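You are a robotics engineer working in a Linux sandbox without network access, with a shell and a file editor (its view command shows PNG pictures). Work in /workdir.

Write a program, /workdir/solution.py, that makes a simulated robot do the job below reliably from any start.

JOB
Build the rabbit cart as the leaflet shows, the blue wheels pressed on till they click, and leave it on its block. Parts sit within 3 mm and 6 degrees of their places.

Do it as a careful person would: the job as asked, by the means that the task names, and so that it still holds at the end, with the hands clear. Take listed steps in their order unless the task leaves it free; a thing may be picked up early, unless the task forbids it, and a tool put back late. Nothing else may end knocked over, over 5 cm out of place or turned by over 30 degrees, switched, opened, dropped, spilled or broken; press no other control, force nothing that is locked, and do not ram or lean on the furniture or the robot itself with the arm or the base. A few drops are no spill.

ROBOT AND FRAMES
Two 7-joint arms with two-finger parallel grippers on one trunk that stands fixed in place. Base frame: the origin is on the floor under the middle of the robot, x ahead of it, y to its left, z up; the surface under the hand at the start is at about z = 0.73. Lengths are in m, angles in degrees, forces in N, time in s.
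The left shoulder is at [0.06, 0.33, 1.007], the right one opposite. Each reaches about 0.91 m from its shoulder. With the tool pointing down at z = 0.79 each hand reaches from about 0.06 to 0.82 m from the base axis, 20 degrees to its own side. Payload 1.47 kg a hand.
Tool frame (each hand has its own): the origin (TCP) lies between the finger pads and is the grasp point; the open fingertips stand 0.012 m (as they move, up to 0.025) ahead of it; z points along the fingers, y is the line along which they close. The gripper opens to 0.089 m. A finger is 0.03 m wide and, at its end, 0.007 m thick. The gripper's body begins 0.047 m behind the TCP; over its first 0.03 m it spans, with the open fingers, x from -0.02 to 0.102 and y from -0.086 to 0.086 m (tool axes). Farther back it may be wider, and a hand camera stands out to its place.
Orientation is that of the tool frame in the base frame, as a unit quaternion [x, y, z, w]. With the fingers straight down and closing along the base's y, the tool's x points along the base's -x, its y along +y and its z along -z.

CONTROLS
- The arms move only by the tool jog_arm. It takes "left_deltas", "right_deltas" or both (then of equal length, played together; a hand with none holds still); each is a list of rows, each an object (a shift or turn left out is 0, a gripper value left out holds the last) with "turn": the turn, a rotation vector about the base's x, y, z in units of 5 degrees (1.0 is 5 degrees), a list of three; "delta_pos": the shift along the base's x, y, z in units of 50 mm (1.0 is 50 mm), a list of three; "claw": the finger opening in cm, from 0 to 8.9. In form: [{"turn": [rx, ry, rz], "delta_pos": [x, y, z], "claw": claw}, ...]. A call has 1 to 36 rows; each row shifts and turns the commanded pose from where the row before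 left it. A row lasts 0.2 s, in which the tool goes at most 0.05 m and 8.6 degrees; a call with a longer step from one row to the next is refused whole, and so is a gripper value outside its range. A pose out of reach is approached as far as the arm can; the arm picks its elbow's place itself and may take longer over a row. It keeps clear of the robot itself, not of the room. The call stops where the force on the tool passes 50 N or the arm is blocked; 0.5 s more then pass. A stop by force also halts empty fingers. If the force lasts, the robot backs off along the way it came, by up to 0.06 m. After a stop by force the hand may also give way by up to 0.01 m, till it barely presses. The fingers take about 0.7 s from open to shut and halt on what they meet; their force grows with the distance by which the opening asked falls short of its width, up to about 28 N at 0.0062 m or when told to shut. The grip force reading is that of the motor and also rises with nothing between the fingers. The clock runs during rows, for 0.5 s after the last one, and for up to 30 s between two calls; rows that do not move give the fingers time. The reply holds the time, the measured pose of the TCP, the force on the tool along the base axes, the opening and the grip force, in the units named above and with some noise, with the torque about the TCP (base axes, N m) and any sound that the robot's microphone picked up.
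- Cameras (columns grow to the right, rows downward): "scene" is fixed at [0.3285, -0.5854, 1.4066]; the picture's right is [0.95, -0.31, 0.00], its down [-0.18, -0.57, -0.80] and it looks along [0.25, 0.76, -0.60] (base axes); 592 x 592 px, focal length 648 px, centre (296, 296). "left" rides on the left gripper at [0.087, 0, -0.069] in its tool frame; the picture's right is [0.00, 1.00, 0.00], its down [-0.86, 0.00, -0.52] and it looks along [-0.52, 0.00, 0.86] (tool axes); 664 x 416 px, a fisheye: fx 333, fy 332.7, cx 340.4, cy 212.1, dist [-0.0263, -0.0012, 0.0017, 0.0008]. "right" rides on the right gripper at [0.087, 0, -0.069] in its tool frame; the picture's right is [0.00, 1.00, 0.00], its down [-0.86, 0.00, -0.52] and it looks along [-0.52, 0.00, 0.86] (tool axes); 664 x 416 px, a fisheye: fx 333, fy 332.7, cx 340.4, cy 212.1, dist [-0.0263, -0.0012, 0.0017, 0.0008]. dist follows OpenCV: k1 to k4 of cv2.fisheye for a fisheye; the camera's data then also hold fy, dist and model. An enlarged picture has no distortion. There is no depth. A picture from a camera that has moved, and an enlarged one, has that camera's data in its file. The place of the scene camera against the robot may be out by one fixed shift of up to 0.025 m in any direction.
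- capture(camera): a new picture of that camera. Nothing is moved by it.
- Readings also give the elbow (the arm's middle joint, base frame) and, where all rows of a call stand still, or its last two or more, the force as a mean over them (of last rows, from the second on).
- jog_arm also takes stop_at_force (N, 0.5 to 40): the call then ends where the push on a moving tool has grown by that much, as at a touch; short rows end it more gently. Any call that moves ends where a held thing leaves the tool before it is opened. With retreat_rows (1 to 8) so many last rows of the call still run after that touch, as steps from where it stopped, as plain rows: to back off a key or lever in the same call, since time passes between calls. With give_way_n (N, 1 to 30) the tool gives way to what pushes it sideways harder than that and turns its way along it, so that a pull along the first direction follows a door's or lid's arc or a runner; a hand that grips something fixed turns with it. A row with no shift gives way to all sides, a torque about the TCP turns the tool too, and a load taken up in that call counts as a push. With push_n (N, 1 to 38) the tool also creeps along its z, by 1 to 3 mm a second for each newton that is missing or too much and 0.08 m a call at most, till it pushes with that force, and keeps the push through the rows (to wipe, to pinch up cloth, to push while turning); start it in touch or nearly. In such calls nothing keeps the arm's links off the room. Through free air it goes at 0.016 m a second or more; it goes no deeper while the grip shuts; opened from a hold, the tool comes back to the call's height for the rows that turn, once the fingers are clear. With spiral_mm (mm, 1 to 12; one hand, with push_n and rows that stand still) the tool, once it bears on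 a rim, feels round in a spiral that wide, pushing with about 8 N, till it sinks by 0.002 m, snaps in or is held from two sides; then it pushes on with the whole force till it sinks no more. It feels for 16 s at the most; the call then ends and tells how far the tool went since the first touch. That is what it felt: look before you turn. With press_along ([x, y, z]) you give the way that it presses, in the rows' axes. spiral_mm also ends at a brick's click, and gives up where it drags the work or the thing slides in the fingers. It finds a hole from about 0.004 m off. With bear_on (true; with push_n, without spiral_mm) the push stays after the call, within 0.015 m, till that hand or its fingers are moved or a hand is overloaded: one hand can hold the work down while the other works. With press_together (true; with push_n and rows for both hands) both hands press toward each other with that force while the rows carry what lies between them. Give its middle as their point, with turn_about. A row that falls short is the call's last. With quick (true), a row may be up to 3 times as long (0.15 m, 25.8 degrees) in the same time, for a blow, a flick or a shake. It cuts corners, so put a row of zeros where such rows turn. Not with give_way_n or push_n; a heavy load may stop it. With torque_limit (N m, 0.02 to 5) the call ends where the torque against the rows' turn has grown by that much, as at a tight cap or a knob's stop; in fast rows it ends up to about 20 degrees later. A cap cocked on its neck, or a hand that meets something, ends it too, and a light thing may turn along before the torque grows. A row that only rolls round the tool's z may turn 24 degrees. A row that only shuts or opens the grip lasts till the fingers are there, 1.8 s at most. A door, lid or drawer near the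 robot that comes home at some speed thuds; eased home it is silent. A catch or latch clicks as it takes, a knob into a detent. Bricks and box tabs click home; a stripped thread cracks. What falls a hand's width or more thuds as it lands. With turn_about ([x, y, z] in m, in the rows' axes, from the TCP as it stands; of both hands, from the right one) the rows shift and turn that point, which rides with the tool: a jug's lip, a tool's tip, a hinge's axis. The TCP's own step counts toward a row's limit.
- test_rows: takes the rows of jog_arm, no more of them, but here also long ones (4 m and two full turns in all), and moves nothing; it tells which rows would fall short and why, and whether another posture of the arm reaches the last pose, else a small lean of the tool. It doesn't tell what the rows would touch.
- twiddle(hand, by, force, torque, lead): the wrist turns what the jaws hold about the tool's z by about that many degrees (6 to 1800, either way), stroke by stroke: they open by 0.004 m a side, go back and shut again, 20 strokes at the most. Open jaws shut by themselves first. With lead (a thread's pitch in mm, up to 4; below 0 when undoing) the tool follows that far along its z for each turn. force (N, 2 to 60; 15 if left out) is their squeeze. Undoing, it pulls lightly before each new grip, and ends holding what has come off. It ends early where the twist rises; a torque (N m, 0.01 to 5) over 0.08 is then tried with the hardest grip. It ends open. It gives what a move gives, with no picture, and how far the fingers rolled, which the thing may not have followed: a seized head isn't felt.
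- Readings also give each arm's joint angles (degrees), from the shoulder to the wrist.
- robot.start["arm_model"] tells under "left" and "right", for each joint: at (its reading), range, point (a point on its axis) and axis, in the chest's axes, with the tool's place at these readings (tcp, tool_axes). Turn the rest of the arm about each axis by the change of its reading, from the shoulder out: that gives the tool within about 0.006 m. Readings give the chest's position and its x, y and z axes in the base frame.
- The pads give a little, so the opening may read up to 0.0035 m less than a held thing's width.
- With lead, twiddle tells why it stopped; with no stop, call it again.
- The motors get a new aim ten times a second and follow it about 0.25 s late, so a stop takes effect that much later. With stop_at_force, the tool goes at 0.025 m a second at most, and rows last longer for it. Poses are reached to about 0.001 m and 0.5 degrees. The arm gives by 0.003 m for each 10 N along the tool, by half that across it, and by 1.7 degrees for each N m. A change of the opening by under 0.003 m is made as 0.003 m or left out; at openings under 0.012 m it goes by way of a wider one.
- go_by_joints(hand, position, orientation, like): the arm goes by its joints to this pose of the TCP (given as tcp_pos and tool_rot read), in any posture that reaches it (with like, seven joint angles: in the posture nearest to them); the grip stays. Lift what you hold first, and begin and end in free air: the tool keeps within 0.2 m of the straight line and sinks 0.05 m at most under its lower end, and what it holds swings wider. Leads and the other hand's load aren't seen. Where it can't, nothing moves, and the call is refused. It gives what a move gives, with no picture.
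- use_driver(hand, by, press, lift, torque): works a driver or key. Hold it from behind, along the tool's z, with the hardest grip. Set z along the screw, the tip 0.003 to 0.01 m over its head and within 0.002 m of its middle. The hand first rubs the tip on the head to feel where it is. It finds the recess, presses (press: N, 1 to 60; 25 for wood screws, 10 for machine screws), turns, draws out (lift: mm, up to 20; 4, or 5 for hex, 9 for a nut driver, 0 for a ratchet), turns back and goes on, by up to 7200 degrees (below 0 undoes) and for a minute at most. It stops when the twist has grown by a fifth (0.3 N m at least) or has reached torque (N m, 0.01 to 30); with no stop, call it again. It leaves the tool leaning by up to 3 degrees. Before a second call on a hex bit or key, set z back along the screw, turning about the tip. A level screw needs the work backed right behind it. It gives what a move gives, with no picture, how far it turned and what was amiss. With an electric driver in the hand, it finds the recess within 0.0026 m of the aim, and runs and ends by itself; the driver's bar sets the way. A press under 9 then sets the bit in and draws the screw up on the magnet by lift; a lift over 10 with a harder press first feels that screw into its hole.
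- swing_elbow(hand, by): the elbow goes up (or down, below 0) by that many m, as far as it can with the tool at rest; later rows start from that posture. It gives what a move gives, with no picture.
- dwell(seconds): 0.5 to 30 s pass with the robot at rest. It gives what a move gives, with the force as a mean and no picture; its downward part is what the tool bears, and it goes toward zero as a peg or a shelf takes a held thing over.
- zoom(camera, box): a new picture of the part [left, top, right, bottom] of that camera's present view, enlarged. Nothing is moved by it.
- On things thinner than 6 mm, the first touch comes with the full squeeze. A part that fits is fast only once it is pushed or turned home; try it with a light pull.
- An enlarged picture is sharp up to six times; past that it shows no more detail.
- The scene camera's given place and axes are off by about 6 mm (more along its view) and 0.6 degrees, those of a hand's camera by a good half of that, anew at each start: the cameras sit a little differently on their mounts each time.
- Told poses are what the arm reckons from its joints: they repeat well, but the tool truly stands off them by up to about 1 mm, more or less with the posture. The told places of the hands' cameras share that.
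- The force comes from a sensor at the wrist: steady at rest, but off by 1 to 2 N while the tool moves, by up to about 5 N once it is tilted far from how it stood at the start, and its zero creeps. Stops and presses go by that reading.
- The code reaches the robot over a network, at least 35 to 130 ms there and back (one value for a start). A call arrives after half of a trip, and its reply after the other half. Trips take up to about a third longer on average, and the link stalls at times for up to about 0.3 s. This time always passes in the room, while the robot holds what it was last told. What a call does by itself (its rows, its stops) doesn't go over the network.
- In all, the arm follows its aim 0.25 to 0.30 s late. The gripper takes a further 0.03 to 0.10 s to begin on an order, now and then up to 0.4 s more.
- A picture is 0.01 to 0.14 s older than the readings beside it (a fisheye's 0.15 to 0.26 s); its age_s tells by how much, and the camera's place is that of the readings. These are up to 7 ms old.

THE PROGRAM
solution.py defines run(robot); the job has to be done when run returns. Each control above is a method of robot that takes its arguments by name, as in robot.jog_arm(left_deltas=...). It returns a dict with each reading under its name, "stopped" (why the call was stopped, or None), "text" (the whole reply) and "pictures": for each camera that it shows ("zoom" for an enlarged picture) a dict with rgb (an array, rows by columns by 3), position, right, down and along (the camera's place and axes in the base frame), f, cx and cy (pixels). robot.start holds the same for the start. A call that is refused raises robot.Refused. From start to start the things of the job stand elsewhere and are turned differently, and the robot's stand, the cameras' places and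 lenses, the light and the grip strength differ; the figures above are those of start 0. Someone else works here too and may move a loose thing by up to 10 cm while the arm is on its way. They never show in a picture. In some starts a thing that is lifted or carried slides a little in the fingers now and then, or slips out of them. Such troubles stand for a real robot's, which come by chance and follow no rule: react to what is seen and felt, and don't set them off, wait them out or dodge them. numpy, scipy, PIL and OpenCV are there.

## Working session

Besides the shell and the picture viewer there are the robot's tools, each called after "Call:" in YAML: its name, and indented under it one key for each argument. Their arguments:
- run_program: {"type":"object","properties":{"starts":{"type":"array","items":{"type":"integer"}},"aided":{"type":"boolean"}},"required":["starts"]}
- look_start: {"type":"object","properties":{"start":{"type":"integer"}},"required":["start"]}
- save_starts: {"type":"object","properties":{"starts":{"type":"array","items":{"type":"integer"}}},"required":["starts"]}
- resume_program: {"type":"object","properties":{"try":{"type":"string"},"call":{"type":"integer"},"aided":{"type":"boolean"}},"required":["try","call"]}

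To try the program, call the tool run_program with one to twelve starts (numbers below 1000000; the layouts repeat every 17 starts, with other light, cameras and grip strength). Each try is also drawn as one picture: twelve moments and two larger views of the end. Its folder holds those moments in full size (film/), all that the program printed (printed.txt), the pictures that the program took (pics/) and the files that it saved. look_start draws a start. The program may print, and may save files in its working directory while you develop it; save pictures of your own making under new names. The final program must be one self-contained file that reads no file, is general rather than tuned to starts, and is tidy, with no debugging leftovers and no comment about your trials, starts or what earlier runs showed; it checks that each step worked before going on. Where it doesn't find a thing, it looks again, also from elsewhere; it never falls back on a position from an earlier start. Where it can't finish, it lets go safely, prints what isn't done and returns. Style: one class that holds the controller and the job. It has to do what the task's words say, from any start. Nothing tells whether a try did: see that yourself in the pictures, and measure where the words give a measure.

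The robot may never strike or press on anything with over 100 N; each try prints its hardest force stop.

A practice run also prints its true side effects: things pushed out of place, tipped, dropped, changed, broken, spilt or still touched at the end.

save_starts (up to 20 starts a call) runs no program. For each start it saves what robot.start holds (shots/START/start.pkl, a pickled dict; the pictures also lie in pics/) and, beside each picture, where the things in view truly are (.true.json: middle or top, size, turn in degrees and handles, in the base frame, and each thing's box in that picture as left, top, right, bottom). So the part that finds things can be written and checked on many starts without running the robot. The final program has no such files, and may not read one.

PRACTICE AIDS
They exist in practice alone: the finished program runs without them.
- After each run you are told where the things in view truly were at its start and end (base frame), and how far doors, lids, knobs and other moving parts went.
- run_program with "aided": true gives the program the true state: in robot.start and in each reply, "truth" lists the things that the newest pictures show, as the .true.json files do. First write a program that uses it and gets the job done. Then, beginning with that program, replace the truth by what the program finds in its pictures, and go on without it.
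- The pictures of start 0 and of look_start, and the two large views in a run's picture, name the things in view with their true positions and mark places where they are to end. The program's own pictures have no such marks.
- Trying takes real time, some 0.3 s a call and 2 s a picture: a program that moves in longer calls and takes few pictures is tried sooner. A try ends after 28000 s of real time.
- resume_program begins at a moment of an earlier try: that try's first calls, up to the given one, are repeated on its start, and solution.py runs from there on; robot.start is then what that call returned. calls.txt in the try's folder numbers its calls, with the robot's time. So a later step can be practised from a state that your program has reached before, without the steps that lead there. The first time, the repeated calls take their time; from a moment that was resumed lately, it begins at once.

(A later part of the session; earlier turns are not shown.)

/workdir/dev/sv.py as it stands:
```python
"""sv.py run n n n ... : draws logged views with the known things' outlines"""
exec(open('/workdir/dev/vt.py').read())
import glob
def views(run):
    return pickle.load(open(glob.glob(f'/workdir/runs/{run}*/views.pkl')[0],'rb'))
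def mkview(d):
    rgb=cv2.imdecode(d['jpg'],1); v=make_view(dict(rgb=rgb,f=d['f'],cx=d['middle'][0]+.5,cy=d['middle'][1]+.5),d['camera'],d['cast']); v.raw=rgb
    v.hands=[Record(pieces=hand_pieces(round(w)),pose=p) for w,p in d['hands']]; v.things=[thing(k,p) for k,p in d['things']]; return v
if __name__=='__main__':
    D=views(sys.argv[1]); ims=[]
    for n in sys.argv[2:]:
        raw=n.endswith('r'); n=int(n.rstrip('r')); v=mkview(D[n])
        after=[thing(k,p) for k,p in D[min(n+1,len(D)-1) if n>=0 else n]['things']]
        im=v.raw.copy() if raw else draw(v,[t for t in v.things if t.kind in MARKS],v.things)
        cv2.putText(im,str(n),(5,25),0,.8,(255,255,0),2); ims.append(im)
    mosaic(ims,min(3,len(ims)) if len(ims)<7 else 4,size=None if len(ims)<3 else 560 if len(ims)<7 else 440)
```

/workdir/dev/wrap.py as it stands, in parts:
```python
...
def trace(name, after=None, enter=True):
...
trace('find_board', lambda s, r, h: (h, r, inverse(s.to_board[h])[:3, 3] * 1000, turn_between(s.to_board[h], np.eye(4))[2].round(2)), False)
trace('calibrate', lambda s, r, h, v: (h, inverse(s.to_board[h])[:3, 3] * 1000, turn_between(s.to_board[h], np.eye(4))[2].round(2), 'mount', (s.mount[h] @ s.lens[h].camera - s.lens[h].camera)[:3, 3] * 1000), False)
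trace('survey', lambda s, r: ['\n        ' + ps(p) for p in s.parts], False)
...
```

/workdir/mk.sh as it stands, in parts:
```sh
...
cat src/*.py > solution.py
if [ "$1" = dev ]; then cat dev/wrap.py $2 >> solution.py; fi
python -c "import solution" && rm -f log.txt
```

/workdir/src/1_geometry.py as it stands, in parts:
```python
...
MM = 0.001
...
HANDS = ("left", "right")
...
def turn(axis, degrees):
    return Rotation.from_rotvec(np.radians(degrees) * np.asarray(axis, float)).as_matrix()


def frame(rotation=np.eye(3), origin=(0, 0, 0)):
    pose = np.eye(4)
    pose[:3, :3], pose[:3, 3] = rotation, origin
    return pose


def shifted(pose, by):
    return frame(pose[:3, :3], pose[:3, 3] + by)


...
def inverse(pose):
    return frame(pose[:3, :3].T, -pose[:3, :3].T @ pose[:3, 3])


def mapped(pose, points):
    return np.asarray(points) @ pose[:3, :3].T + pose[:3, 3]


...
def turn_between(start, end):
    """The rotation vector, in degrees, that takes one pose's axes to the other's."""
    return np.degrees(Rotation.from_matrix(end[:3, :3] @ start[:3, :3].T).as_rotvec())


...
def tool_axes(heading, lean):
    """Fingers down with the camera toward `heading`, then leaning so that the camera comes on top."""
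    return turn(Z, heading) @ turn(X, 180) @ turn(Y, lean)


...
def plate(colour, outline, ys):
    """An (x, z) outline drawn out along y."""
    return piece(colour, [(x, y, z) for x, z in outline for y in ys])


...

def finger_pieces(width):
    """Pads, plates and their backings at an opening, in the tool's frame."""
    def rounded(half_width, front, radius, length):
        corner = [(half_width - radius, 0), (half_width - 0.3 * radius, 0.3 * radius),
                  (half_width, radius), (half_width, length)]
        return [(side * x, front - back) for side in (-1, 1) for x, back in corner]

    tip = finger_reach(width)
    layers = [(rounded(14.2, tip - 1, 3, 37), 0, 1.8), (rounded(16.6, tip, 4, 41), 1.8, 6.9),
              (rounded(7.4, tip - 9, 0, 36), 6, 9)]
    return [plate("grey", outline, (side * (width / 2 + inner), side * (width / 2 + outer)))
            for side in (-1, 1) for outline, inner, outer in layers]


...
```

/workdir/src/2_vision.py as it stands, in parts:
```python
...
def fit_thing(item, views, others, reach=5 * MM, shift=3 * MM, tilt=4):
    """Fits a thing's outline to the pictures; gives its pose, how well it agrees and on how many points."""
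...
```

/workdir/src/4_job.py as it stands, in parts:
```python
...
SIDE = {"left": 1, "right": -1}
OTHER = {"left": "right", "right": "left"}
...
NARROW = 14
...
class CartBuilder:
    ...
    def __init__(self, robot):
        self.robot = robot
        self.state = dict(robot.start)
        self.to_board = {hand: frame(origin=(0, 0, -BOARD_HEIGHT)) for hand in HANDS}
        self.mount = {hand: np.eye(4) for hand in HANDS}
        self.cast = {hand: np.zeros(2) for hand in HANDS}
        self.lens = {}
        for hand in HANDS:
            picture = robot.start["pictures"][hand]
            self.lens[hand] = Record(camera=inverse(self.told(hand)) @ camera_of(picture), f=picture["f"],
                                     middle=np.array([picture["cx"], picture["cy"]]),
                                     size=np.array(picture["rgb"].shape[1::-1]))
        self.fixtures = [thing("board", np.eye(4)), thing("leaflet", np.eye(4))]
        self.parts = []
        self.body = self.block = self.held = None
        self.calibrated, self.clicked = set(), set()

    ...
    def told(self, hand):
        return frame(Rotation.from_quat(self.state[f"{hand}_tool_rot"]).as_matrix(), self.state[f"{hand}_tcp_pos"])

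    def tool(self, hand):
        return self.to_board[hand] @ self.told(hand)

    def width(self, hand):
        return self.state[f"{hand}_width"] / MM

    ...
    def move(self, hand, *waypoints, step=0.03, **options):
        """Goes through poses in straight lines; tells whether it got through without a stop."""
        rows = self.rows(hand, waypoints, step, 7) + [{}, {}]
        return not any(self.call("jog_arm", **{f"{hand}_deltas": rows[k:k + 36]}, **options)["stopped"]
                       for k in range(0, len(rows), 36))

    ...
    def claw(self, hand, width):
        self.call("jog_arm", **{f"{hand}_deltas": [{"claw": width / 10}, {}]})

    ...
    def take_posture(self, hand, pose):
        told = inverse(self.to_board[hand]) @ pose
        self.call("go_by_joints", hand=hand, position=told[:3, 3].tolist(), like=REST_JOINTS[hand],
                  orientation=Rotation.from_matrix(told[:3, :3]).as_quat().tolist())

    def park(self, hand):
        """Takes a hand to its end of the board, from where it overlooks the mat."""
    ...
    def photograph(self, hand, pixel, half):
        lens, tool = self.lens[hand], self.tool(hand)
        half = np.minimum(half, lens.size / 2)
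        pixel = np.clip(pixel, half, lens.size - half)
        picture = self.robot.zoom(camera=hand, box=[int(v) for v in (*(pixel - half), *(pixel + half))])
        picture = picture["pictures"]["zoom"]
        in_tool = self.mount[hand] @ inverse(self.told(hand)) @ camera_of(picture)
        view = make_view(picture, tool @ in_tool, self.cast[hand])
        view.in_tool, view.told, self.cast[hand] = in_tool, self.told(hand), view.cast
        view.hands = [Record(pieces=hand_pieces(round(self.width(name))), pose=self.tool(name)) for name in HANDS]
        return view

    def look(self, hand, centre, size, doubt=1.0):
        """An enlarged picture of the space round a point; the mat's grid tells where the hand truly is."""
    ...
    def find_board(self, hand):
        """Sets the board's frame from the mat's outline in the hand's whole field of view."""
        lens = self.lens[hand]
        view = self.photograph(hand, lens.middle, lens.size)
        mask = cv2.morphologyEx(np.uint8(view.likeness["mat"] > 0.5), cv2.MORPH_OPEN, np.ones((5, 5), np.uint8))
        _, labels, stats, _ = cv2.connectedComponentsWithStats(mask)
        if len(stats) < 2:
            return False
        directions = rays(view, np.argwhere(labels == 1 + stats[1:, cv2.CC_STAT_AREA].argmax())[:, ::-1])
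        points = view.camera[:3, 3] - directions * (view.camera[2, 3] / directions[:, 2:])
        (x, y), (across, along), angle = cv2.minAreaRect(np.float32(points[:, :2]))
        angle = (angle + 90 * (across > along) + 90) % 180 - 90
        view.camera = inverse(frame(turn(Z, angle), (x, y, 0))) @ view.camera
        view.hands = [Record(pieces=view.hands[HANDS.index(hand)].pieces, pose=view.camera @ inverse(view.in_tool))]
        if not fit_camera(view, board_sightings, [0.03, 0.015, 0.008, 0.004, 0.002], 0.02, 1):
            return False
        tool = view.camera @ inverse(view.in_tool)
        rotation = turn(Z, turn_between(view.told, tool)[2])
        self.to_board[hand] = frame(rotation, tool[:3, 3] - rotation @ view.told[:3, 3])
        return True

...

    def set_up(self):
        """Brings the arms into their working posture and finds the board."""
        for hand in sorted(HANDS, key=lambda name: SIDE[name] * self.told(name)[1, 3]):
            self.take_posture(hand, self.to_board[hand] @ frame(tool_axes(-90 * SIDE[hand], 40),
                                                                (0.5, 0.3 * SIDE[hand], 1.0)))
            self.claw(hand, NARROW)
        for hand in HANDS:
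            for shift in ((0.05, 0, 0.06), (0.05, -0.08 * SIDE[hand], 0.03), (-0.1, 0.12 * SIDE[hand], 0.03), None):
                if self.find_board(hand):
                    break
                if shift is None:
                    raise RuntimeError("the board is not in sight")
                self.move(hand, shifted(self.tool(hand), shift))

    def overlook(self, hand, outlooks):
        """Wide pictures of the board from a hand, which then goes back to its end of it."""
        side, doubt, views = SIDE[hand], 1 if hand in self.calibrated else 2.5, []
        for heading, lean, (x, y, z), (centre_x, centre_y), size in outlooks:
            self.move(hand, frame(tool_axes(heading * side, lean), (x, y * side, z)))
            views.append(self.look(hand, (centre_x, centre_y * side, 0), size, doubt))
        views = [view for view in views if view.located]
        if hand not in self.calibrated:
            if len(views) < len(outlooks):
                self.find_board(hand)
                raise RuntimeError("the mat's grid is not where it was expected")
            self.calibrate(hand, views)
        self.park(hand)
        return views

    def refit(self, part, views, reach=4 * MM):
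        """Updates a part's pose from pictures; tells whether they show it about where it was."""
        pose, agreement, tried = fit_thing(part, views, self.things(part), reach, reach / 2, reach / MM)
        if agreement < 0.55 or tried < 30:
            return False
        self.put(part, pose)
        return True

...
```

View /workdir/pics/m1.png

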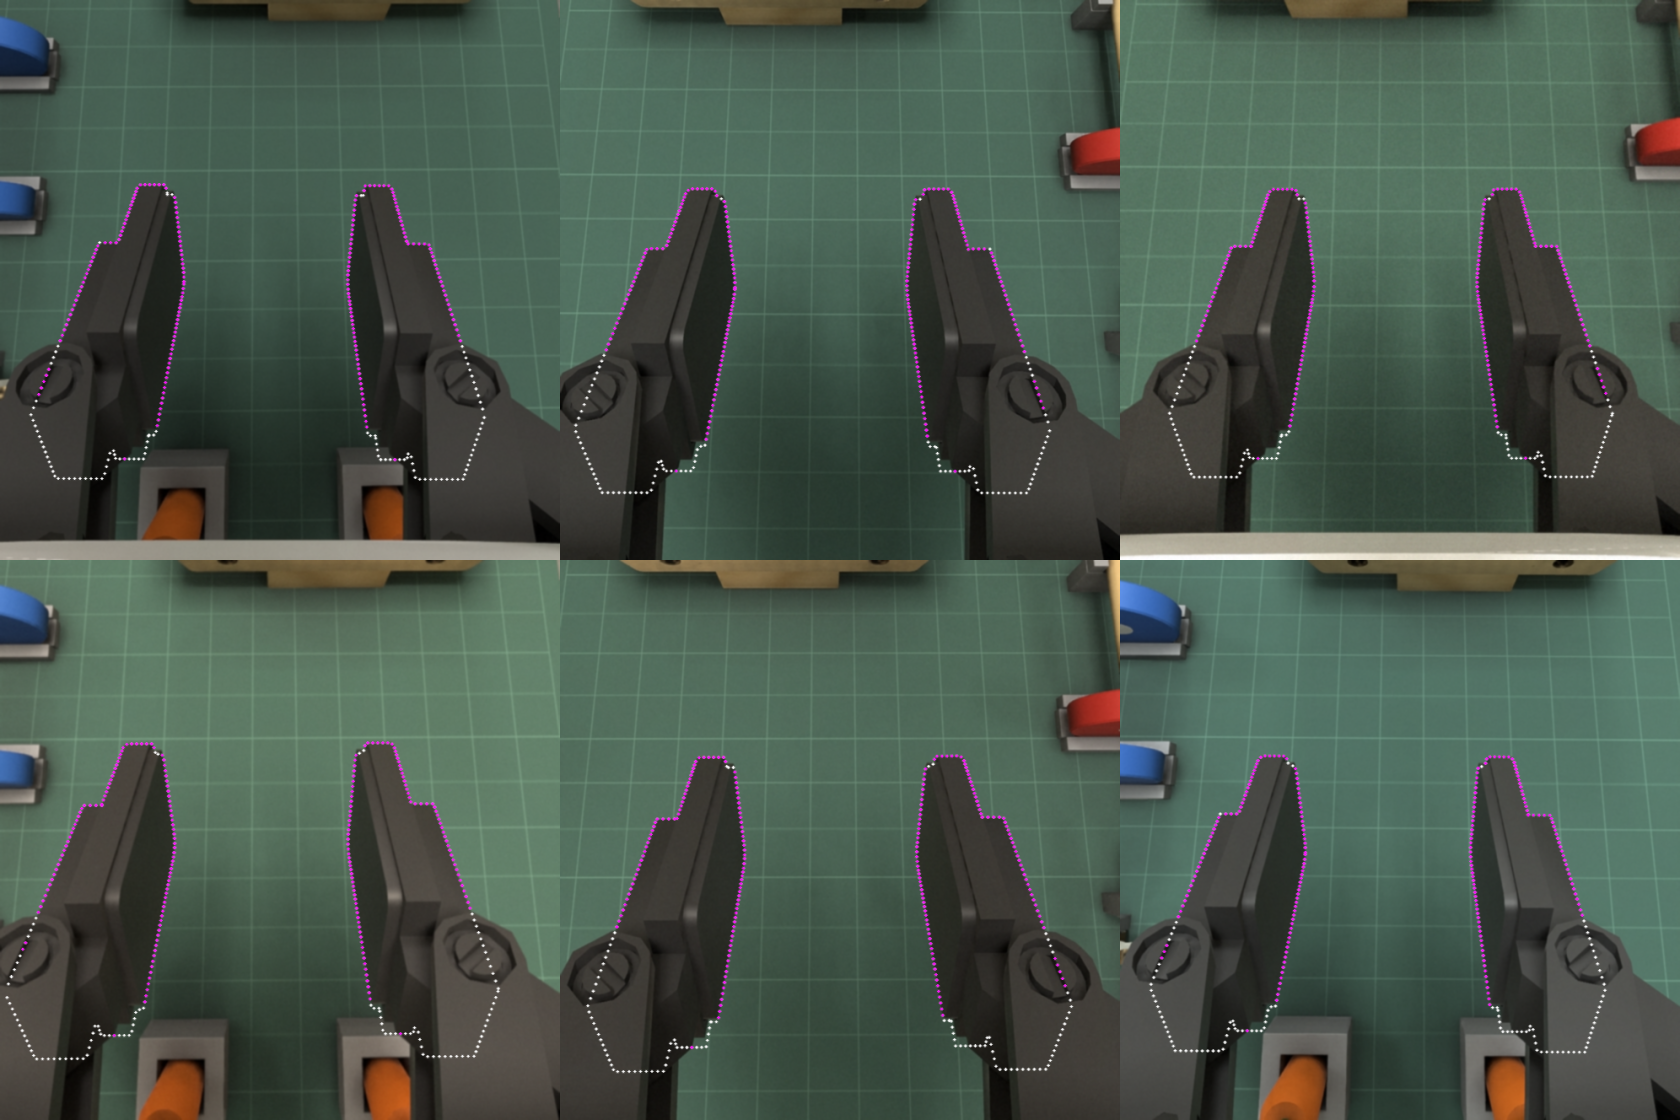

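```bash
cd /workdir && cat > dev/ed.py <<'E'
class Ed:
    def __init__(s,p): s.p=p; s.s=open(p).read()
    def __enter__(s): return s
    def __exit__(s,t,*a):
        if t is None: open(s.p,'w').write(s.s)
    def sub(s,a,b):
        assert s.s.count(a)==1,(s.s.count(a),a); s.s=s.s.replace(a,b)
    def span(s,start,end,new):
        assert s.s.count(start)==1,(s.s.count(start),start); i=s.s.index(start); j=s.s.index(end,i); s.s=s.s[:i]+new+s.s[j:]
G,V,P,J,W=['/workdir/'+n for n in ('src/1_geometry.py','src/2_vision.py','src/3_plans.py','src/4_job.py','dev/wrap.py')]
E
python - <<'E'
exec(open('/workdir/dev/ed.py').read())
with Ed(G) as e:
    e.sub('def finger_pieces(width):','def finger_pieces(width, colour="grey"):')
    e.sub('(rounded(7.4, tip - 9, 0, 36), 6, 9)]\n    return [plate("grey", outline','(rounded(9, tip - 12.1, 0, 33), 6, 13.7)]\n    return [plate(colour, outline')
with Ed(J) as e:
    e.span('        tool = view.camera @ inverse(view.in_tool)\n','    def set_up','''        self.align(hand, view.camera @ inverse(view.in_tool))
        return True

    def align(self, hand, tool):
        """Sets the board's frame, which is level, from where the tool is seen in it."""
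        rotation = turn(Z, turn_between(self.told(hand), tool)[2])
        self.to_board[hand] = frame(rotation, tool[:3, 3] - rotation @ self.told(hand)[:3, 3])

    def calibrate(self, hand):
        """Works out how the camera sits on the hand from a picture that shows the fingers before the grid."""
        self.claw(hand, 40)
        for lean, x in ((45, 0.02), (35, 0.05), (52, 0.0)):
            self.move(hand, frame(tool_axes(-90 * SIDE[hand], lean), (x, 0.15 * SIDE[hand], 0.14)))
            self.look(hand, (0, 0.06 * SIDE[hand], 0), 0.45, 2.5)
            view = self.look(hand, mapped(self.tool(hand), 0.01 * Z), 0.1, 2.5)
            view.hands = []
            fingers = Record(pieces=finger_pieces(self.width(hand), "dark"), pose=self.tool(hand))
            for _ in range(2):
                fingers.pose, agreement, _ = fit_thing(fingers, [view], self.fixtures, 12 * MM, 8 * MM, 0.3)
            if view.located and agreement > 0.52:
                self.align(hand, fingers.pose)
                self.mount[hand] = inverse(self.tool(hand)) @ view.camera @ inverse(view.in_tool)
                return
        raise RuntimeError(f"the {hand} camera does not show its fingers clearly")

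''')
    e.span('    def set_up','    def refit','''    def set_up(self):
        """Brings the arms into their working posture, finds the board and calibrates the cameras."""
        for hand in sorted(HANDS, key=lambda name: SIDE[name] * self.told(name)[1, 3]):
            self.take_posture(hand, self.to_board[hand] @ frame(tool_axes(-90 * SIDE[hand], 40),
                                                                (0.5, 0.3 * SIDE[hand], 1.0)))
            self.claw(hand, NARROW)
        for hand in HANDS:
            for shift in ((0.05, 0, 0.06), (0.05, -0.08 * SIDE[hand], 0.03), (-0.1, 0.12 * SIDE[hand], 0.03), None):
                if self.find_board(hand):
                    break
                if shift is None:
                    raise RuntimeError("the board is not in sight")
                self.move(hand, shifted(self.tool(hand), shift))
        for hand in HANDS:
            self.park(OTHER[hand])
            self.calibrate(hand)

    def overlook(self, hand, outlooks):
        """Wide pictures of the board from a hand, which then goes back to its end of it."""
        side, views = SIDE[hand], []
        for heading, lean, (x, y, z), (centre_x, centre_y), size in outlooks:
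            self.move(hand, frame(tool_axes(heading * side, lean), (x, y * side, z)))
            views.append(self.look(hand, (centre_x, centre_y * side, 0), size))
        self.park(hand)
        return [view for view in views if view.located]

''')
    e.sub('self.calibrated, self.clicked = set(), set()','self.clicked = set()')
    e.sub('view.in_tool, view.told, self.cast[hand] = in_tool, self.told(hand), view.cast','view.in_tool, self.cast[hand] = in_tool, view.cast')
with Ed(W) as e:
    e.sub("trace('calibrate', lambda s, r, h, v:","trace('calibrate', lambda s, r, h:")
E
cat > /tmp/q.py <<'E'
exec(open('/workdir/dev/sv.py').read().split("if __name__")[0])
rng=np.random.default_rng(0)
for run,n in (('021_start1',7),('021_start2',3),('021_start8',7)):
    D=views(run); v=mkview(D[n]); h=HANDS.index(D[n]['hand']); w,tool=D[n]['hands'][h]; v.hands=[]
    F=Record(pieces=finger_pieces(w,'dark'),pose=tool); ref,a,_=fit_thing(F,[v],v.things,9*MM,8*MM,.3); out=[]
    for k in range(14):
        d=rng.normal(0,4.5*MM,3); F.pose=shifted(ref,d)
        for _ in range(2): F.pose,a,t=fit_thing(F,[v],v.things,12*MM,8*MM,.3)
        out.append('%.0f:%.2f/%.1f/%.2f'%(np.linalg.norm(d)*1000,a,np.linalg.norm((F.pose-ref)[:3,3])*1000,np.linalg.norm(turn_between(F.pose,ref))))
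    print(*out)
E
python /tmp/q.py; grep -n -E "search|!!|stopped:|unreach|HEARD|=survey" runs/021_start[28]/log.txt | cut -c1-230
```

```text
3:0.70/0.0/0.03 3:0.70/0.0/0.03 8:0.70/0.0/0.03 6:0.70/0.0/0.03 12:0.70/0.0/0.03 4:0.70/0.0/0.03 5:0.70/0.0/0.03 7:0.36/11.7/0.06 5:0.70/0.0/0.03 5:0.70/0.0/0.03 5:0.70/0.0/0.03 3:0.70/0.0/0.03 5:0.70/0.0/0.03 11:0.36/11.7/0.04
7:0.36/11.2/0.08 11:0.36/11.2/0.08 10:0.36/11.2/0.08 6:0.70/0.0/0.04 6:0.36/11.2/0.08 7:0.70/0.0/0.04 10:0.70/0.0/0.04 3:0.70/0.0/0.04 10:0.36/11.2/0.08 10:0.70/0.0/0.04 10:0.70/0.0/0.04 8:0.70/0.0/0.04 9:0.36/11.2/0.08 6:0.70/0.0/0.04
7:0.69/0.0/0.03 10:0.69/0.0/0.03 7:0.69/0.0/0.03 6:0.69/0.0/0.03 7:0.69/0.0/0.03 8:0.69/0.0/0.03 6:0.69/0.0/0.03 7:0.69/0.0/0.03 11:0.69/0.0/0.03 1:0.69/0.0/0.03 8:0.69/0.0/0.03 7:0.69/0.0/0.03 5:0.69/0.0/0.03 7:0.69/0.0/0.03
runs/021_start2/log.txt:31:  53.3  search body  body [45.2  0.1 -0.2] z[-0.   0.1 57.3] x[57.3 -0.   0. ] 5.2s
runs/021_start2/log.txt:32:  53.3  search axle  axle [-104.8  104.2   25.8] z[ -0.1 -57.3  -0.2] x 4.2s
runs/021_start2/log.txt:33:  53.3  search axle  axle [-104.9  249.2   25.6] z[ -0.  -57.3  -0.3] x 4.0s
runs/021_start2/log.txt:34:  53.3  search wheel  wheel [-104.6  -60.9   25.6] z[ 0.5 57.3 -0.1] x 3.9s
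runs/021_start2/log.txt:35:  53.3  search wheel  wheel [-104.7 -125.9   25.7] z[ 0.2 57.3 -0.5] x 3.9s
runs/021_start2/log.txt:36:  53.3  search carrot  carrot [  60.3 -239.5   -0.1] z[-0.1 -0.1 57.3] x 3.8s
runs/021_start2/log.txt:37:  53.3  search carrot  carrot [ -15.2 -239.4   -0.3] z[ 0.3 -0.3 57.3] x 3.9s
runs/021_start2/log.txt:38:  53.3  search rabbit  rabbit [-105.1 -194.5   -0.5] z[ 0.2 -0.3 57.3] x[57.3 -0.3 -0.2] 5.4s
runs/021_start2/log.txt:39:  53.3 =survey 
runs/021_start2/log.txt:51:  53.3    unreachable [90.2 66.8 38.1](h-90 l-40,0) left hand would fall short: row 2, 3, 4 (row 2: the arm is stretched; short by 0.054 m and 2.0 degrees; no clear posture reaches the last pose from her
runs/021_start2/log.txt:52:  53.3    unreachable [90.2 65.2 41.3](h-90 l-30,0) left hand would fall short: row 2, 3, 4 (row 2: the arm is stretched; short by 0.063 m and 4.0 degrees; no clear posture reaches the last pose from her
runs/021_start2/log.txt:53:  53.3    unreachable [88.9 66.8 38. ](h-94 l-40,-8) left hand would fall short: row 4 (row 4: the arm is stretched; short by 0.019 m and 0.0 degrees; no clear posture reaches the last pose from here; it
runs/021_start2/log.txt:54:  53.3    unreachable [91.5 66.8 38. ](h-86 l-40,8) left hand would fall short: row 2, 3, 4 (row 2: the arm is stretched; short by 0.101 m and 4.0 degrees; no clear posture reaches the last pose from her
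runs/021_start2/log.txt:55:  53.3    unreachable [88.4 65.2 41.1](h-93 l-30,-9) left hand would fall short: row 4 (row 4: the arm is stretched; short by 0.02 m and 0.0 degrees; no clear posture reaches the last pose from here; it 
runs/021_start2/log.txt:56:  53.3    unreachable [92.1 65.2 41.1](h-87 l-30,9) left hand would fall short: row 2, 3, 4 (row 2: the arm is stretched; short by 0.111 m and 8.0 degrees; no clear posture reaches the last pose from her
runs/021_start2/log.txt:57:  53.3    unreachable [90.2 63.1 44.1](h-90 l-20,0) left hand would fall short: row 2, 3, 4 (row 2: the arm is stretched; short by 0.073 m and 7.0 degrees; no clear posture reaches the last pose from her
runs/021_start2/log.txt:58:  53.3    unreachable [87.9 63.1 43.9](h-92 l-20,-10) left hand would fall short: row 2, 3, 4 (row 2: the arm is stretched; short by 0.013 m and 1.0 degrees; no clear posture reaches the last pose from h
runs/021_start2/log.txt:59:  53.3    unreachable [92.6 63.1 43.9](h-88 l-20,10) left hand would fall short: row 2, 3, 4 (row 2: the arm is stretched; short by 0.12 m and 12.0 degrees; no clear posture reaches the last pose from he
runs/021_start2/log.txt:60:  53.3    unreachable [90.2 63.6 35.9](h-90 l-50,0) left hand would fall short: row 2, 3, 4 (row 2: the arm is stretched; short by 0.049 m and 0.0 degrees; no clear posture reaches the last pose from her
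runs/021_start2/log.txt:62:  53.3    unreachable [90.2 66.8 38.1](h-90 l-40,0) left hand would fall short: row 2, 3, 4 (row 2: the arm is stretched; short by 0.054 m and 2.0 degrees; no clear posture reaches the last pose from her
runs/021_start2/log.txt:63:  53.3    unreachable [90.2 65.2 41.3](h-90 l-30,0) left hand would fall short: row 2, 3, 4 (row 2: the arm is stretched; short by 0.063 m and 4.0 degrees; no clear posture reaches the last pose from her
runs/021_start2/log.txt:64:  53.3    unreachable [88.9 66.8 38. ](h-94 l-40,-8) left hand would fall short: row 4 (row 4: the arm is stretched; short by 0.019 m and 0.0 degrees; no clear posture reaches the last pose from here; it
runs/021_start2/log.txt:65:  53.3    unreachable [91.5 66.8 38. ](h-86 l-40,8) left hand would fall short: row 2, 3, 4 (row 2: the arm is stretched; short by 0.101 m and 4.0 degrees; no clear posture reaches the last pose from her
runs/021_start2/log.txt:66:  53.3    unreachable [88.4 65.2 41.1](h-93 l-30,-9) left hand would fall short: row 4 (row 4: the arm is stretched; short by 0.02 m and 0.0 degrees; no clear posture reaches the last pose from here; it 
runs/021_start2/log.txt:67:  53.3    unreachable [92.1 65.2 41.1](h-87 l-30,9) left hand would fall short: row 2, 3, 4 (row 2: the arm is stretched; short by 0.111 m and 8.0 degrees; no clear posture reaches the last pose from her
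runs/021_start2/log.txt:68:  53.3    unreachable [90.2 63.1 44.1](h-90 l-20,0) left hand would fall short: row 2, 3, 4 (row 2: the arm is stretched; short by 0.073 m and 7.0 degrees; no clear posture reaches the last pose from her
runs/021_start2/log.txt:69:  53.3    unreachable [87.9 63.1 43.9](h-92 l-20,-10) left hand would fall short: row 2, 3, 4 (row 2: the arm is stretched; short by 0.013 m and 1.0 degrees; no clear posture reaches the last pose from h
runs/021_start2/log.txt:70:  53.3    unreachable [92.6 63.1 43.9](h-88 l-20,10) left hand would fall short: row 2, 3, 4 (row 2: the arm is stretched; short by 0.12 m and 12.0 degrees; no clear posture reaches the last pose from he
runs/021_start2/log.txt:71:  53.3    unreachable [90.2 63.6 35.9](h-90 l-50,0) left hand would fall short: row 2, 3, 4 (row 2: the arm is stretched; short by 0.049 m and 0.0 degrees; no clear posture reaches the last pose from her
runs/021_start2/log.txt:192: 178.6    unreachable [ 88.7 -61.2  41.7](h90 l30,0) right hand would fall short: row 2, 3, 4 (row 2: the arm is stretched; short by 0.058 m and 3.0 degrees; no clear posture reaches the last pose from 
runs/021_start2/log.txt:193: 178.6    unreachable [ 90.5 -61.2  41.5](h88 l30,9) right hand would fall short: row 2, 3, 4 (row 2: the arm is stretched; short by 0.108 m and 8.0 degrees; no clear posture reaches the last pose from 
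runs/021_start2/log.txt:194: 178.6    unreachable [ 86.9 -61.2  41.5](h93 l30,-9) right hand would fall short: row 4 (row 4: the arm is stretched; short by 0.018 m and 0.0 degrees; no clear posture reaches the last pose from here;
runs/021_start2/log.txt:195: 178.6    unreachable [ 88.7 -62.   45.1](h90 l20,0) right hand would fall short: row 2, 3, 4 (row 2: the arm is stretched; short by 0.067 m and 7.0 degrees; no clear posture reaches the last pose from 
runs/021_start2/log.txt:197: 178.6    unreachable [ 88.7 -62.   45.1](h90 l20,0) right hand would fall short: row 2, 3, 4 (row 2: the arm is stretched; short by 0.067 m and 7.0 degrees; no clear posture reaches the last pose from 
runs/021_start2/log.txt:198: 178.6    unreachable [ 91.1 -62.   44.9](h89 l20,10) right hand would fall short: row 2, 3, 4 (row 2: the arm is stretched; short by 0.117 m and 12.0 degrees; no clear posture reaches the last pose fro
runs/021_start2/log.txt:199: 178.6    unreachable [ 86.3 -62.   44.9](h92 l20,-9) right hand would fall short: row 2, 4 (row 2: the arm is stretched; short by 0.009 m and 1.0 degrees; no clear posture reaches the last pose from he
runs/021_start2/log.txt:200: 178.6    unreachable [ 93.5 -62.   44.2](h87 l20,19) right hand would fall short: row 2, 3, 4 (row 2: the arm is stretched; short by 0.153 m and 17.0 degrees; no clear posture reaches the last pose fro
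runs/021_start2/log.txt:204: 188.2   unreachable [87.6 81.9 34.5](h-90 l-45,-0) left hand would fall short: row 1, 2, 3 (row 1: the arm is stretched; short by 0.024 m and 1.0 degrees; no clear posture reaches the last pose from he
runs/021_start2/log.txt:205: 188.2   unreachable [86.7 81.9 34.4](h-94 l-45,-8) left hand would fall short: row 3 (row 3: the arm is stretched; short by 0.015 m and 0.0 degrees; no clear posture reaches the last pose from here; it
runs/021_start2/log.txt:251: 231.4   unreachable [ 88.7 -81.8  36.8](h90 l45,0) right hand would fall short: row 1, 2, 3 (row 1: the arm is stretched; short by 0.008 m and 9.0 degrees; no clear posture reaches the last pose from h
runs/021_start2/log.txt:252: 231.4   unreachable [ 87.8 -81.8  36.7](h94 l45,-8) right hand would fall short: row 3 (row 3: the arm is stretched; short by 0.017 m and 0.0 degrees; no clear posture reaches the last pose from here; 
runs/021_start2/log.txt:271: 256.0   HEARD snap
runs/021_start2/log.txt:364: 341.0   HEARD snap
runs/021_start2/log.txt:403: 384.7    search rabbit near None 1.9s
runs/021_start2/log.txt:404: 384.7    !! lift the rabbit is not where it was expected
runs/021_start2/log.txt:405: 384.7   !! insert the rabbit is not where it was expected
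runs/021_start2/log.txt:406: 384.7  !! fit_part the rabbit is not where it was expected
runs/021_start2/log.txt:436: 422.0 =survey 
runs/021_start2/log.txt:501: 472.9    unreachable [ 79.5  13.1 106.3](h60 l17,-10) right hand would fall short: row 2, 3, 4, 5 (row 2: the arm is stretched; short by 0.004 m and 3.0 degrees; no clear posture reaches the last pose 
runs/021_start2/log.txt:503: 472.9    unreachable [ 79.5  13.1 106.3](h60 l17,-10) right hand would fall short: row 2, 3, 4, 5 (row 2: the arm is stretched; short by 0.004 m and 3.0 degrees; no clear posture reaches the last pose 
runs/021_start2/log.txt:550: 524.6    unreachable [ 80.5 -17.2 106.4](h70 l19,-7) right hand would fall short: row 1, 2, 3, 4 (row 1: the arm is stretched; short by 0.005 m and 3.0 degrees; no clear posture reaches the last pose f
runs/021_start2/log.txt:615: 586.8 =survey 
runs/021_start8/log.txt:31:  41.4  search body  None 3.5s
runs/021_start8/log.txt:32:  41.4  search axle  axle [-104.8  104.2   25.6] z[ -0.  -57.3  -0.1] x 3.9s
runs/021_start8/log.txt:33:  41.4  search axle  axle [-104.9  249.2   25.3] z[ -0.  -57.3  -0.2] x 3.9s
runs/021_start8/log.txt:34:  41.4  search wheel  wheel [-104.7  -61.    25.7] z[ 0.2 57.3  0.1] x 4.0s
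runs/021_start8/log.txt:35:  41.4  search wheel  wheel [-104.8 -125.9   25.6] z[ 0.1 57.3 -0.3] x 3.8s
runs/021_start8/log.txt:36:  41.4  search carrot  carrot [  60.1 -239.7   -0.1] z[-0.  -0.  57.3] x 3.7s
runs/021_start8/log.txt:37:  41.4  search carrot  carrot [ -15.1 -240.5   -0.5] z[ 0.2  0.6 57.3] x 3.8s
runs/021_start8/log.txt:38:  41.4  search rabbit  rabbit [-104.9 -194.6   -0.2] z[-0.  -0.1 57.3] x[57.3 -0.2  0. ] 4.8s
runs/021_start8/log.txt:51: 108.1  search body  body [45.2  0.1 -0.2] z[-0.   0.  57.3] x[57.3 -0.   0. ] 17.3s
runs/021_start8/log.txt:52: 108.1 =survey 
runs/021_start8/log.txt:240: 278.1   HEARD snap
runs/021_start8/log.txt:333: 358.6   HEARD snap
runs/021_start8/log.txt:387: 415.1    stopped: stopped in row 4 (right hand): the force on the tool changed by as much as was asked; the commanded pose now lies on the row's line, as far along as the tool got
runs/021_start8/log.txt:394: 417.9     stopped: stopped in row 3 (right hand): the force on the tool changed by as much as was asked; the commanded pose now lies on the row's line, as far along as the tool got
runs/021_start8/log.txt:397: 418.9    stopped: stopped in row 2 (right hand): the force on the tool changed by as much as was asked; the commanded pose now lies on the row's line, as far along as the tool got
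runs/021_start8/log.txt:544: 544.3 =survey 
```

```bash
cd /workdir && sed -n 388,470p runs/021_start2/log.txt | cut -c1-220; echo ------; sed -n 360,440p runs/021_start8/log.txt | cut -c1-220; python dev/sv.py 021_start8 8r 9r 10r 11r
```

```text
 361.2   =plan rabbit plan rabbit (5, -1, 200) cost 0.0 pad [-17.7   0.   57.5] tool [-108.  -194.8   59.7] (h-0 l0,-20) -> (h1 l0,-20) 0.2s
 364.4  =travel left [ 15.2 160.1 110. ](h-90 l-60,-0) e [ 0.5 -0.1  0.1] [-0.3 -0.2  0.2] F [ 0.1  0.2 -0.8]  0.1s
 364.4  pick plan rabbit (5, -1, 200) cost 0.0 pad [-17.7   0.   57.5] tool [-108.  -194.8   59.7] (h-0 l0,-20) -> (h1 l0,-20)
 365.9   =claw right 24 24.0 0.0s
 374.8    =feel True e [ 0.5 -0.9 -0.7] [ 0.1  0.2 -0. ] F [0.1 0.1 0.8]  0.0s
 374.8   =travel right [-108.  -194.8  104.7](h-0 l0,-20) e [ 0.5 -0.9 -0.7] [ 0.1  0.2 -0. ] F [0.1 0.1 0.8]  0.2s
 374.8   look#48 right f527 located [-0.9  0.7  0.1]
 374.8   fit rabbit agree 0.80/238 d [ 0.2 -0.5  0.3] [-0.5  0.   0.5]
 380.1   =feel True e [-0.3  0.4 -0.8] [ 0.1  0.1 -0. ] F [-0.1 -0.1  0.6]  0.0s
 381.3   =settle e [ 0.3 -0.5  0.3] [ 0.1  0.1 -0.1] F [-0.4 -0.1  0.7]  0.0s
 382.8   =claw right 0 4.8 0.0s
 382.8  insert the rabbit ('left', 'right')
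 382.8   lift
 384.7    look#49 right f413 located [ 0.1 -0.3  0.4]
 384.7    fit rabbit agree 0.37/164 d [ 0.1 10.1  1.8] [  6.6   1.7 -13.6]
 384.7    search rabbit near None 1.9s
 384.7    !! lift the rabbit is not where it was expected
 384.7   !! insert the rabbit is not where it was expected
 384.7  !! fit_part the rabbit is not where it was expected
 384.7 make_safe
 384.7  put_aside
 384.7   set_down [  18.9 -140.2    0. ](h-91 l126,-128)
 389.6    =travel right [  16.5 -140.2   75.5](h-0 l0,-20) e [-0.3 -0.   0.1] [-0. -0. -0.] F [-0.2  0.   0.7]  0.1s
 389.6    look#50 right f413 located [-0.6  0.5 -0.2]
 389.6    fit rabbit agree 0.65/162 d [-0.1 -0.4 -0.3] [ 0.5  0.4 -0.3]
 393.2    =feel True e [-0.5 -0.4 -0.6] [-0.1  0.1  0.3] F [-0.2 -0.2  1. ]  0.0s
 393.2    let_go
 394.4     =claw right 13.8 14.1 0.0s
 396.5  park left
 399.2   =travel left [-50. 330. 180.](h-90 l-50,-0) e [-0.1 -0.  -0.2] [-0.2  0.   0.1] F [ 0.2  0.1 -0.9]  0.1s
 400.1  park right
 405.7   =travel right [ -50. -330.  180.](h90 l50,-0) e [ 0.8 -0.9 -0.4] [-0.1 -0.1 -0.1] F [-1.  -0.5 -1.4]  0.1s
 408.0  look#51 left f315 located [0.  0.6 0.2]
 410.6  look#52 left f315 located [ 0.1 -0.7 -0.1]
 410.6  park left
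 413.4   =travel left [-50. 330. 180.](h-90 l-50,-0) e [-0.2 -0.5 -0.3] [-0.1 -0.   0.1] F [ 0.2  0.1 -1.1]  0.0s
 415.5  look#53 right f316 located [ 1.4 -1.  -0.4]
 418.2  look#54 right f316 located [ 0.1 -0.7  0.2]
 418.2  park right
 421.1   =travel right [ -50. -330.  180.](h90 l50,-0) e [-0.2  0.4 -0.1] [ 0.1 -0.1  0. ] F [-0.6 -0.3 -1.7]  0.1s
 422.0  fit body agree 0.82/1092 d [ 0.   0.  -0.2] [-0.1 -0.  -0.1]
 422.0  fit axle agree 0.96/110 d [-0.1  0.6  0.1] [-0.   0.2  0.1]
 422.0  fit axle agree 1.00/106 d [-0.  -0.1 -0.2] [ 0.2 -0.1  0.1]
 422.0  fit wheel agree 0.98/118 d [0.6 0.6 0.2] [-0.2  0.7  0.5]
 422.0  fit wheel agree 1.00/113 d [-0.   0.   0.1] [-0.   0.4 -0. ]
 422.0  fit carrot agree 0.88/72 d [-0.2  0.2 -0.2] [ 0.1  0.2 -0.2]
 422.0  fit carrot agree 0.84/61 d [ 0.1  0.3 -0.5] [ 0.4 -0.1 -0.2]
 422.0  fit rabbit agree 0.64/284 d [0.5 0.2 0.3] [ 0.2 -0.5 -0.3]
 422.0 =survey 
        body [43.2  0.1 -0.2] z[ 0.   0.  57.3] x[57.3  1.  -0. ] 
        axle [87.  45.9 30.1] z[  0.9 -57.3   0.2] x 
        axle [-2.5 45.6 30.1] z[  1.3 -57.3   0.1] x 
        wheel [ 89.3 -44.1  30.3] z[-1.8 57.3 -0. ] x 
        wheel [ -0.4 -44.5  30.3] z[-1.3 57.3  0.3] x 
        carrot [  60.1 -239.4   -0.3] z[ 0.1 -0.3 57.3] x 
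        carrot [ -15.1 -239.1   -0.8] z[ 0.1 -0.7 57.3] x 
        rabbit [  18.8 -140.5   -0.2] z[-0.1  0.1 57.3] x[57.3  0.3  0.1] 4.1s
 422.0 fit_part the rabbit
 422.0  park left
 422.0  choose the rabbit
 422.0   =plan rabbit plan rabbit (5, -1, 200) cost 0.0 pad [-17.7   0.   57.5] tool [  15.7 -140.4   59.9] (h0 l-0,-20) -> (h1 l0,-20) 0.1s
 427.4  =travel left [ 15.2 160.1 110. ](h-90 l-60,-0) e [ 0.5  0.6 -0.2] [ 0.   0.2 -0.2] F [ 0.3  0.5 -0.9]  0.1s
 427.4  pick plan rabbit (5, -1, 200) cost 0.0 pad [-17.7   0.   57.5] tool [  15.7 -140.4   59.9] (h0 l-0,-20) -> (h1 l0,-20)
 428.7   =claw right 24 24.0 0.0s
 437.0    =feel True e [-0.7  0.4  0.2] [ 0.1 -0.  -0.4] F [-0.1 -0.1  0.8]  0.0s
 437.0   =travel right [  15.7 -140.4  104.9](h0 l-0,-20) e [-0.7  0.4  0.2] [ 0.1 -0.  -0.4] F [-0.1 -0.1  0.8]  0.2s
 437.0   look#55 right f529 located [-1.3  1.6 -0.1]
 437.0   fit rabbit agree 0.97/232 d [-0.1 -0.2 -0.1] [-0.2  0.   0.2]
 442.0   =feel True e [ 0.2 -0.1  0.9] [ 0.2 -0.   0.1] F [-0.1  0.1  0.7]  0.0s
 443.3   =settle e [ 0.3 -0.  -0.1] [ 0.2 -0.   0.1] F [-0.1  0.3  0.8]  0.0s
 444.8   =claw right 0 5.3 0.0s
 444.8  insert the rabbit ('left', 'right')
 444.8   lift
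 446.6    look#56 right f411 located [-0.  -0.   0.1]
 446.6    fit rabbit agree 0.73/155 d [-0.   0.  -0.1] [0.2 0.1 0.5]
 451.4    =feel True e [ 0.3  0.3 -0.1] [ 0.  -0.2 -0.3] F [-0.1  0.   1. ]  0.0s
 451.4   =travel right [ 10.5   0.2 146.2](h1 l-0,-20) e [ 0.3  0.3 -0.1] [ 0.  -0.2 -0.3] F [-0.1  0.   1. ]  0.2s
 451.4    look#57 left f556 located [ 0.   0.7 -0.1]
 451.4    look#58 right f348 located [-0.1  0.2  0.4]
 451.4    fit rabbit agree 0.73/320 d [-1.5 -0.5  0.6] [-0.3  1.2 -0.1]
 451.4    fit body agree 0.78/945 d [-0.   0.1  0.1] [ 0.  0. -0.]
 451.4   =watch_entry {'gap': 36.78, 'miss': 1.08, 'angle': 1.1} grip [-19.8   0.8  56.4] [ 21.1  -0.1 -53.3] body [43.2  0.2 -0.1] z[ 0.  -0.  57.3] x[57.3  1.  -0. ] 1.2s
 454.7    =feel True e [-0.1 -0.5  0.1] [-0.   0.2  0.2] F [-0.1 -0.1  0.9]  0.0s
------
 382.5   =claw right 24 24.0 0.0s
 391.3    =feel True e [ 0.5  0.2 -0.3] [-0.2 -0.  -0.1] F [-0.7  0.2  0.2]  0.0s
 391.3   =travel right [-107.9 -194.7  105. ](h-0 l0,-20) e [ 0.5  0.2 -0.3] [-0.2 -0.  -0.1] F [-0.7  0.2  0.2]  0.2s
 391.3   look#54 right f527 located [-0.8 -0.2  0. ]
 391.3   fit rabbit agree 0.85/211 d [-0.1  0.1  0.1] [ 0.   0.2 -0.1]
 396.4   =feel True e [ 0.7  0.2 -0.6] [ 0.3 -0.   0.5] F [-0.1  0.1 -0.4]  0.0s
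 398.8   =settle e [-0.3  0.1 -0.5] [ 0.2 -0.   0.5] F [-0.2 -0.   0. ]  0.0s
 400.2   =claw right 0 4.8999999999999995 0.0s
 400.2  insert the rabbit ('left', 'right')
 400.2   lift
 402.1    look#55 right f407 located [-0.2 -0.1 -0. ]
 402.1    fit rabbit agree 0.57/134 d [0.3 0.1 0.3] [-0.6  0.1  0.8]
 407.4    =feel True e [-0.   0.6 -0.3] [-0.   0.1 -0.4] F [-0.1 -0.1 -0.1]  0.0s
 407.4   =travel right [  9.9  -0.4 145.3](h-0 l1,-20) e [-0.   0.6 -0.3] [-0.   0.1 -0.4] F [-0.1 -0.1 -0.1]  0.3s
 407.4    look#56 left f556 located [ 0.8 -0.3  0.6]
 407.4    look#57 right f343 located [ 0.4 -0.1  0.2]
 407.4    fit rabbit agree 0.77/305 d [-0.2  0.2 -0.6] [ 0.3 -0.4 -0.4]
 407.4    fit body agree 0.75/924 d [-0.   0.  -0.1] [-0.1 -0.1 -0.1]
 407.4   =watch_entry {'gap': 35.42, 'miss': 0.52, 'angle': 0.79} grip [-17.5  -0.1  57.4] [ 19.5  -0.4 -53.9] body [43.4  0.5 -0.1] z[-0.   0.1 57.3] x[57.3  0.2  0. ] 1.5s
 410.8    =feel True e [ 0.2 -0.2  0. ] [ 0.  -0.2 -0.1] F [-0.3 -0.2 -0.1]  0.0s
 412.0    =settle e [ 0.2 -0.1  0. ] [ 0.  -0.2 -0.1] F [-0.1 -0.1 -0.2]  0.0s
 412.0     look#58 left f570 located [ 0.1 -0.1  0. ]
 412.0     look#59 right f335 located [-0.1 -0.1 -0.1]
 412.0     fit rabbit agree 0.80/325 d [0.5 0.1 0.1] [ 0. -0.  0.]
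 412.0     fit body agree 0.76/902 d [0.  0.1 0. ] [0. 0. 0.]
 412.0    =watch_entry {'gap': 24.02, 'miss': 0.71, 'angle': 0.26} grip [-17.   -0.2  57.4] [ 19.5  -0.4 -53.9] body [43.4  0.6 -0.1] z[ 0.   0.  57.3] x[57.3  0.2 -0. ] 1.5s
 412.0   =line_up 24 {'gap': 24.02, 'miss': 0.71, 'angle': 0.26} 1.5s
 415.1    stopped: stopped in row 4 (right hand): the force on the tool changed by as much as was asked; the commanded pose now lies on the row's line, as far along as the tool got
 415.1   =feel False e [-0.   0.   1.8] [0. 0. 0.] F [-0.6 -0.2  0. ] stopped in row 4 (right hand): the force on the tool changed by as much as was asked; the commanded pose now lies on the row's line, as far along as t
 415.1    look#60 left f577 located [-0.  0.  0.]
 415.1    look#61 right f327 located [ 0.2 -0.2 -0.2]
 415.1    fit rabbit agree 0.77/304 d [-0.3  0.6  0.4] [ 0.2  0.1 -0.2]
 415.1    fit body agree 0.79/899 d [ 0.1 -0.1 -0.1] [-0. -0.  0.]
 415.1   =watch_entry {'gap': 17.22, 'miss': 0.61, 'angle': 0.4} grip [-17.1  -0.8  56.9] [ 19.6  -0.2 -53.8] body [43.5  0.5 -0.1] z[-0.   0.  57.3] x[57.3  0.2  0. ] 1.6s
 417.9     stopped: stopped in row 3 (right hand): the force on the tool changed by as much as was asked; the commanded pose now lies on the row's line, as far along as the tool got
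 417.9    =feel False e [0.4 0.3 2.2] [ 0.2 -0.1 -0.3] F [-0.4 -0.1  0.2] stopped in row 3 (right hand): the force on the tool changed by as much as was asked; the commanded pose now lies on the row's line, as far along 
 417.9   =line_up 15 {'gap': 17.22, 'miss': 0.67, 'angle': 0.4} 0.0s
 418.9    stopped: stopped in row 2 (right hand): the force on the tool changed by as much as was asked; the commanded pose now lies on the row's line, as far along as the tool got
 418.9   =feel False e [-0.  -0.1 17.1] [0.1 0.  0. ] F [-0.1 -0.  -0.1] stopped in row 2 (right hand): the force on the tool changed by as much as was asked; the commanded pose now lies on the row's line, as far along a
 418.9    look#62 left f577 located [-0. -0. -0.]
 418.9    look#63 right f327 located [ 0.  -0.   0.1]
 418.9    fit rabbit agree 0.77/311 d [ 0.3 -0.   0.1] [-0.1 -0.1  0.1]
 418.9    fit body agree 0.80/902 d [ 0.4  0.1 -0. ] [ 0.  -0.  -0.2]
 418.9   =watch_entry {'gap': 17.33, 'miss': 0.53, 'angle': 0.23} grip [-16.8  -0.8  56.9] [ 19.5  -0.3 -53.9] body [43.9  0.6 -0.2] z[-0.   0.  57.3] x[57.3 -0.   0. ] 1.4s
 421.7    look#64 left f570 located [ 0.  -0.  -0.1]
 421.7    look#65 right f329 located [-0.1  0.2  0.1]
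 421.7    fit rabbit agree 0.80/302 d [-0.  -0.4 -0.5] [ 0.1 -0.1  0.1]
 421.7    fit body agree 0.78/897 d [0.  0.  0.1] [-0. -0.  0.]
 421.7   =watch_entry {'gap': 19.94, 'miss': 0.37, 'angle': 0.29} grip [-17.   -0.4  57.4] [ 19.5  -0.2 -53.9] body [43.9  0.6 -0.1] z[-0.1  0.1 57.3] x[57.3  0.   0.1] 1.7s
 425.0    =feel True e [ 0.  -0.3 -0.4] [ 0.2 -0.2  0.1] F [-0.1 -0.2 -0.1]  0.0s
 425.0    =settle e [ 0.  -0.3 -0.4] [ 0.2 -0.2  0.1] F [-0.1 -0.2 -0.1]  0.0s
 425.0     look#66 left f577 located [-0.  -0.   0.1]
 425.0     look#67 right f324 located [0.4 0.1 0. ]
 425.0     fit rabbit agree 0.83/274 d [-0.4  0.2  0.1] [ 0.1  0.1 -0.2]
 425.0     fit body agree 0.79/904 d [0.1 0.  0. ] [ 0.   0.  -0.1]
 425.0    =watch_entry {'gap': 14.76, 'miss': 0.47, 'angle': 0.31} grip [-17.3  -0.6  57.1] [ 19.5  -0.1 -53.9] body [43.9  0.6 -0.1] z[-0.   0.  57.3] x[57.3 -0.   0. ] 1.3s
 425.0   =line_up 15 {'gap': 14.76, 'miss': 0.47, 'angle': 0.31} 1.4s
 428.3   =feel True e [0.3 0.  0.3] [0. 0. 0.] F [-0.3 -0.   0. ]  0.0s
 428.3    look#68 left f594 located [-0.  -0.1  0. ]
 428.3    look#69 right f312 located [-0.3 -0.1  0. ]
 428.3    fit rabbit agree 0.84/247 d [0.2 0.2 0.1] [ 0.1  0.1 -0. ]
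 428.3    fit body agree 0.82/956 d [0.5 0.  0. ] [ 0.  -0.1  0. ]
 428.3   =watch_entry {'gap': 0.37, 'miss': 0.57, 'angle': 0.36} grip [-17.1  -0.9  57.1] [ 19.6  -0.  -53.8] body [44.4  0.7 -0.1] z[-0.1  0.  57.3] x[57.3 -0.   0.1] 1.5s
 428.3   let_go
 431.2    =claw right 13.899999999999999 14.0 0.0s
 433.2  look#70 left f591 located [ 0.   0.1 -0. ]
 433.2  look#71 right f455 located [ 0.   0.2 -0.1]
 433.2  fit rabbit agree 0.84/439 d [-0.1 -0.5 -0.4] [-0.4  0.2  0.2]
 433.2  fit body agree 0.77/966 d [ 0.  0. -0.] [ 0.  0. -0.]
 433.2 fit_part the first carrot
 433.2  park left
 437.3   =travel left [-50. 330. 180.](h-90 l-50,-0) e [-0.1  0.6 -0.1] [-0.  0.  0.] F [-0.1 -0.7 -0.9]  0.1s
 438.2  choose the first carrot
 438.2   =plan carrot plan carrot (18, 1, 200) cost 0.8 pad [-17.   0.  56.] tool [  58.5 -242.4   58.4] (h60 l17,-10) -> (h60 l17,-10) 0.3s
 438.2   =plan carrot plan carrot (18, 1, 200) cost 0.8 pad [-17.   0.  56.] tool [ -16.5 -242.6   58. ] (h60 l17,-10) -> (h60 l17,-10) 0.3s
 441.9  =travel left [ 15.2 160.1 110. ](h-90 l-60,-0) e [-0.6 -1.7 -0. ] [ 0.3 -0.1 -0. ] F [ 0.4 -0.7 -1.1]  0.1s
 441.9  pick plan carrot (18, 1, 200) cost 0.8 pad [-17.   0.  56.] tool [  58.5 -242.4   58.4] (h60 l17,-10) -> (h60 l17,-10)
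 443.1   =claw right 32 32.099999999999994 0.0s
 452.3    =feel True e [0.3 0.9 0.4] [-0.  -0.1 -0. ] F [-0.3 -0.3 -0.1]  0.0s
 452.3   =travel right [  58.5 -242.4  103.4](h60 l17,-10) e [0.3 0.9 0.4] [-0.  -0.1 -0. ] F [-0.3 -0.3 -0.1]  0.5s
 452.3   look#72 right f562 located [ 0.  -0.3 -0. ]
```

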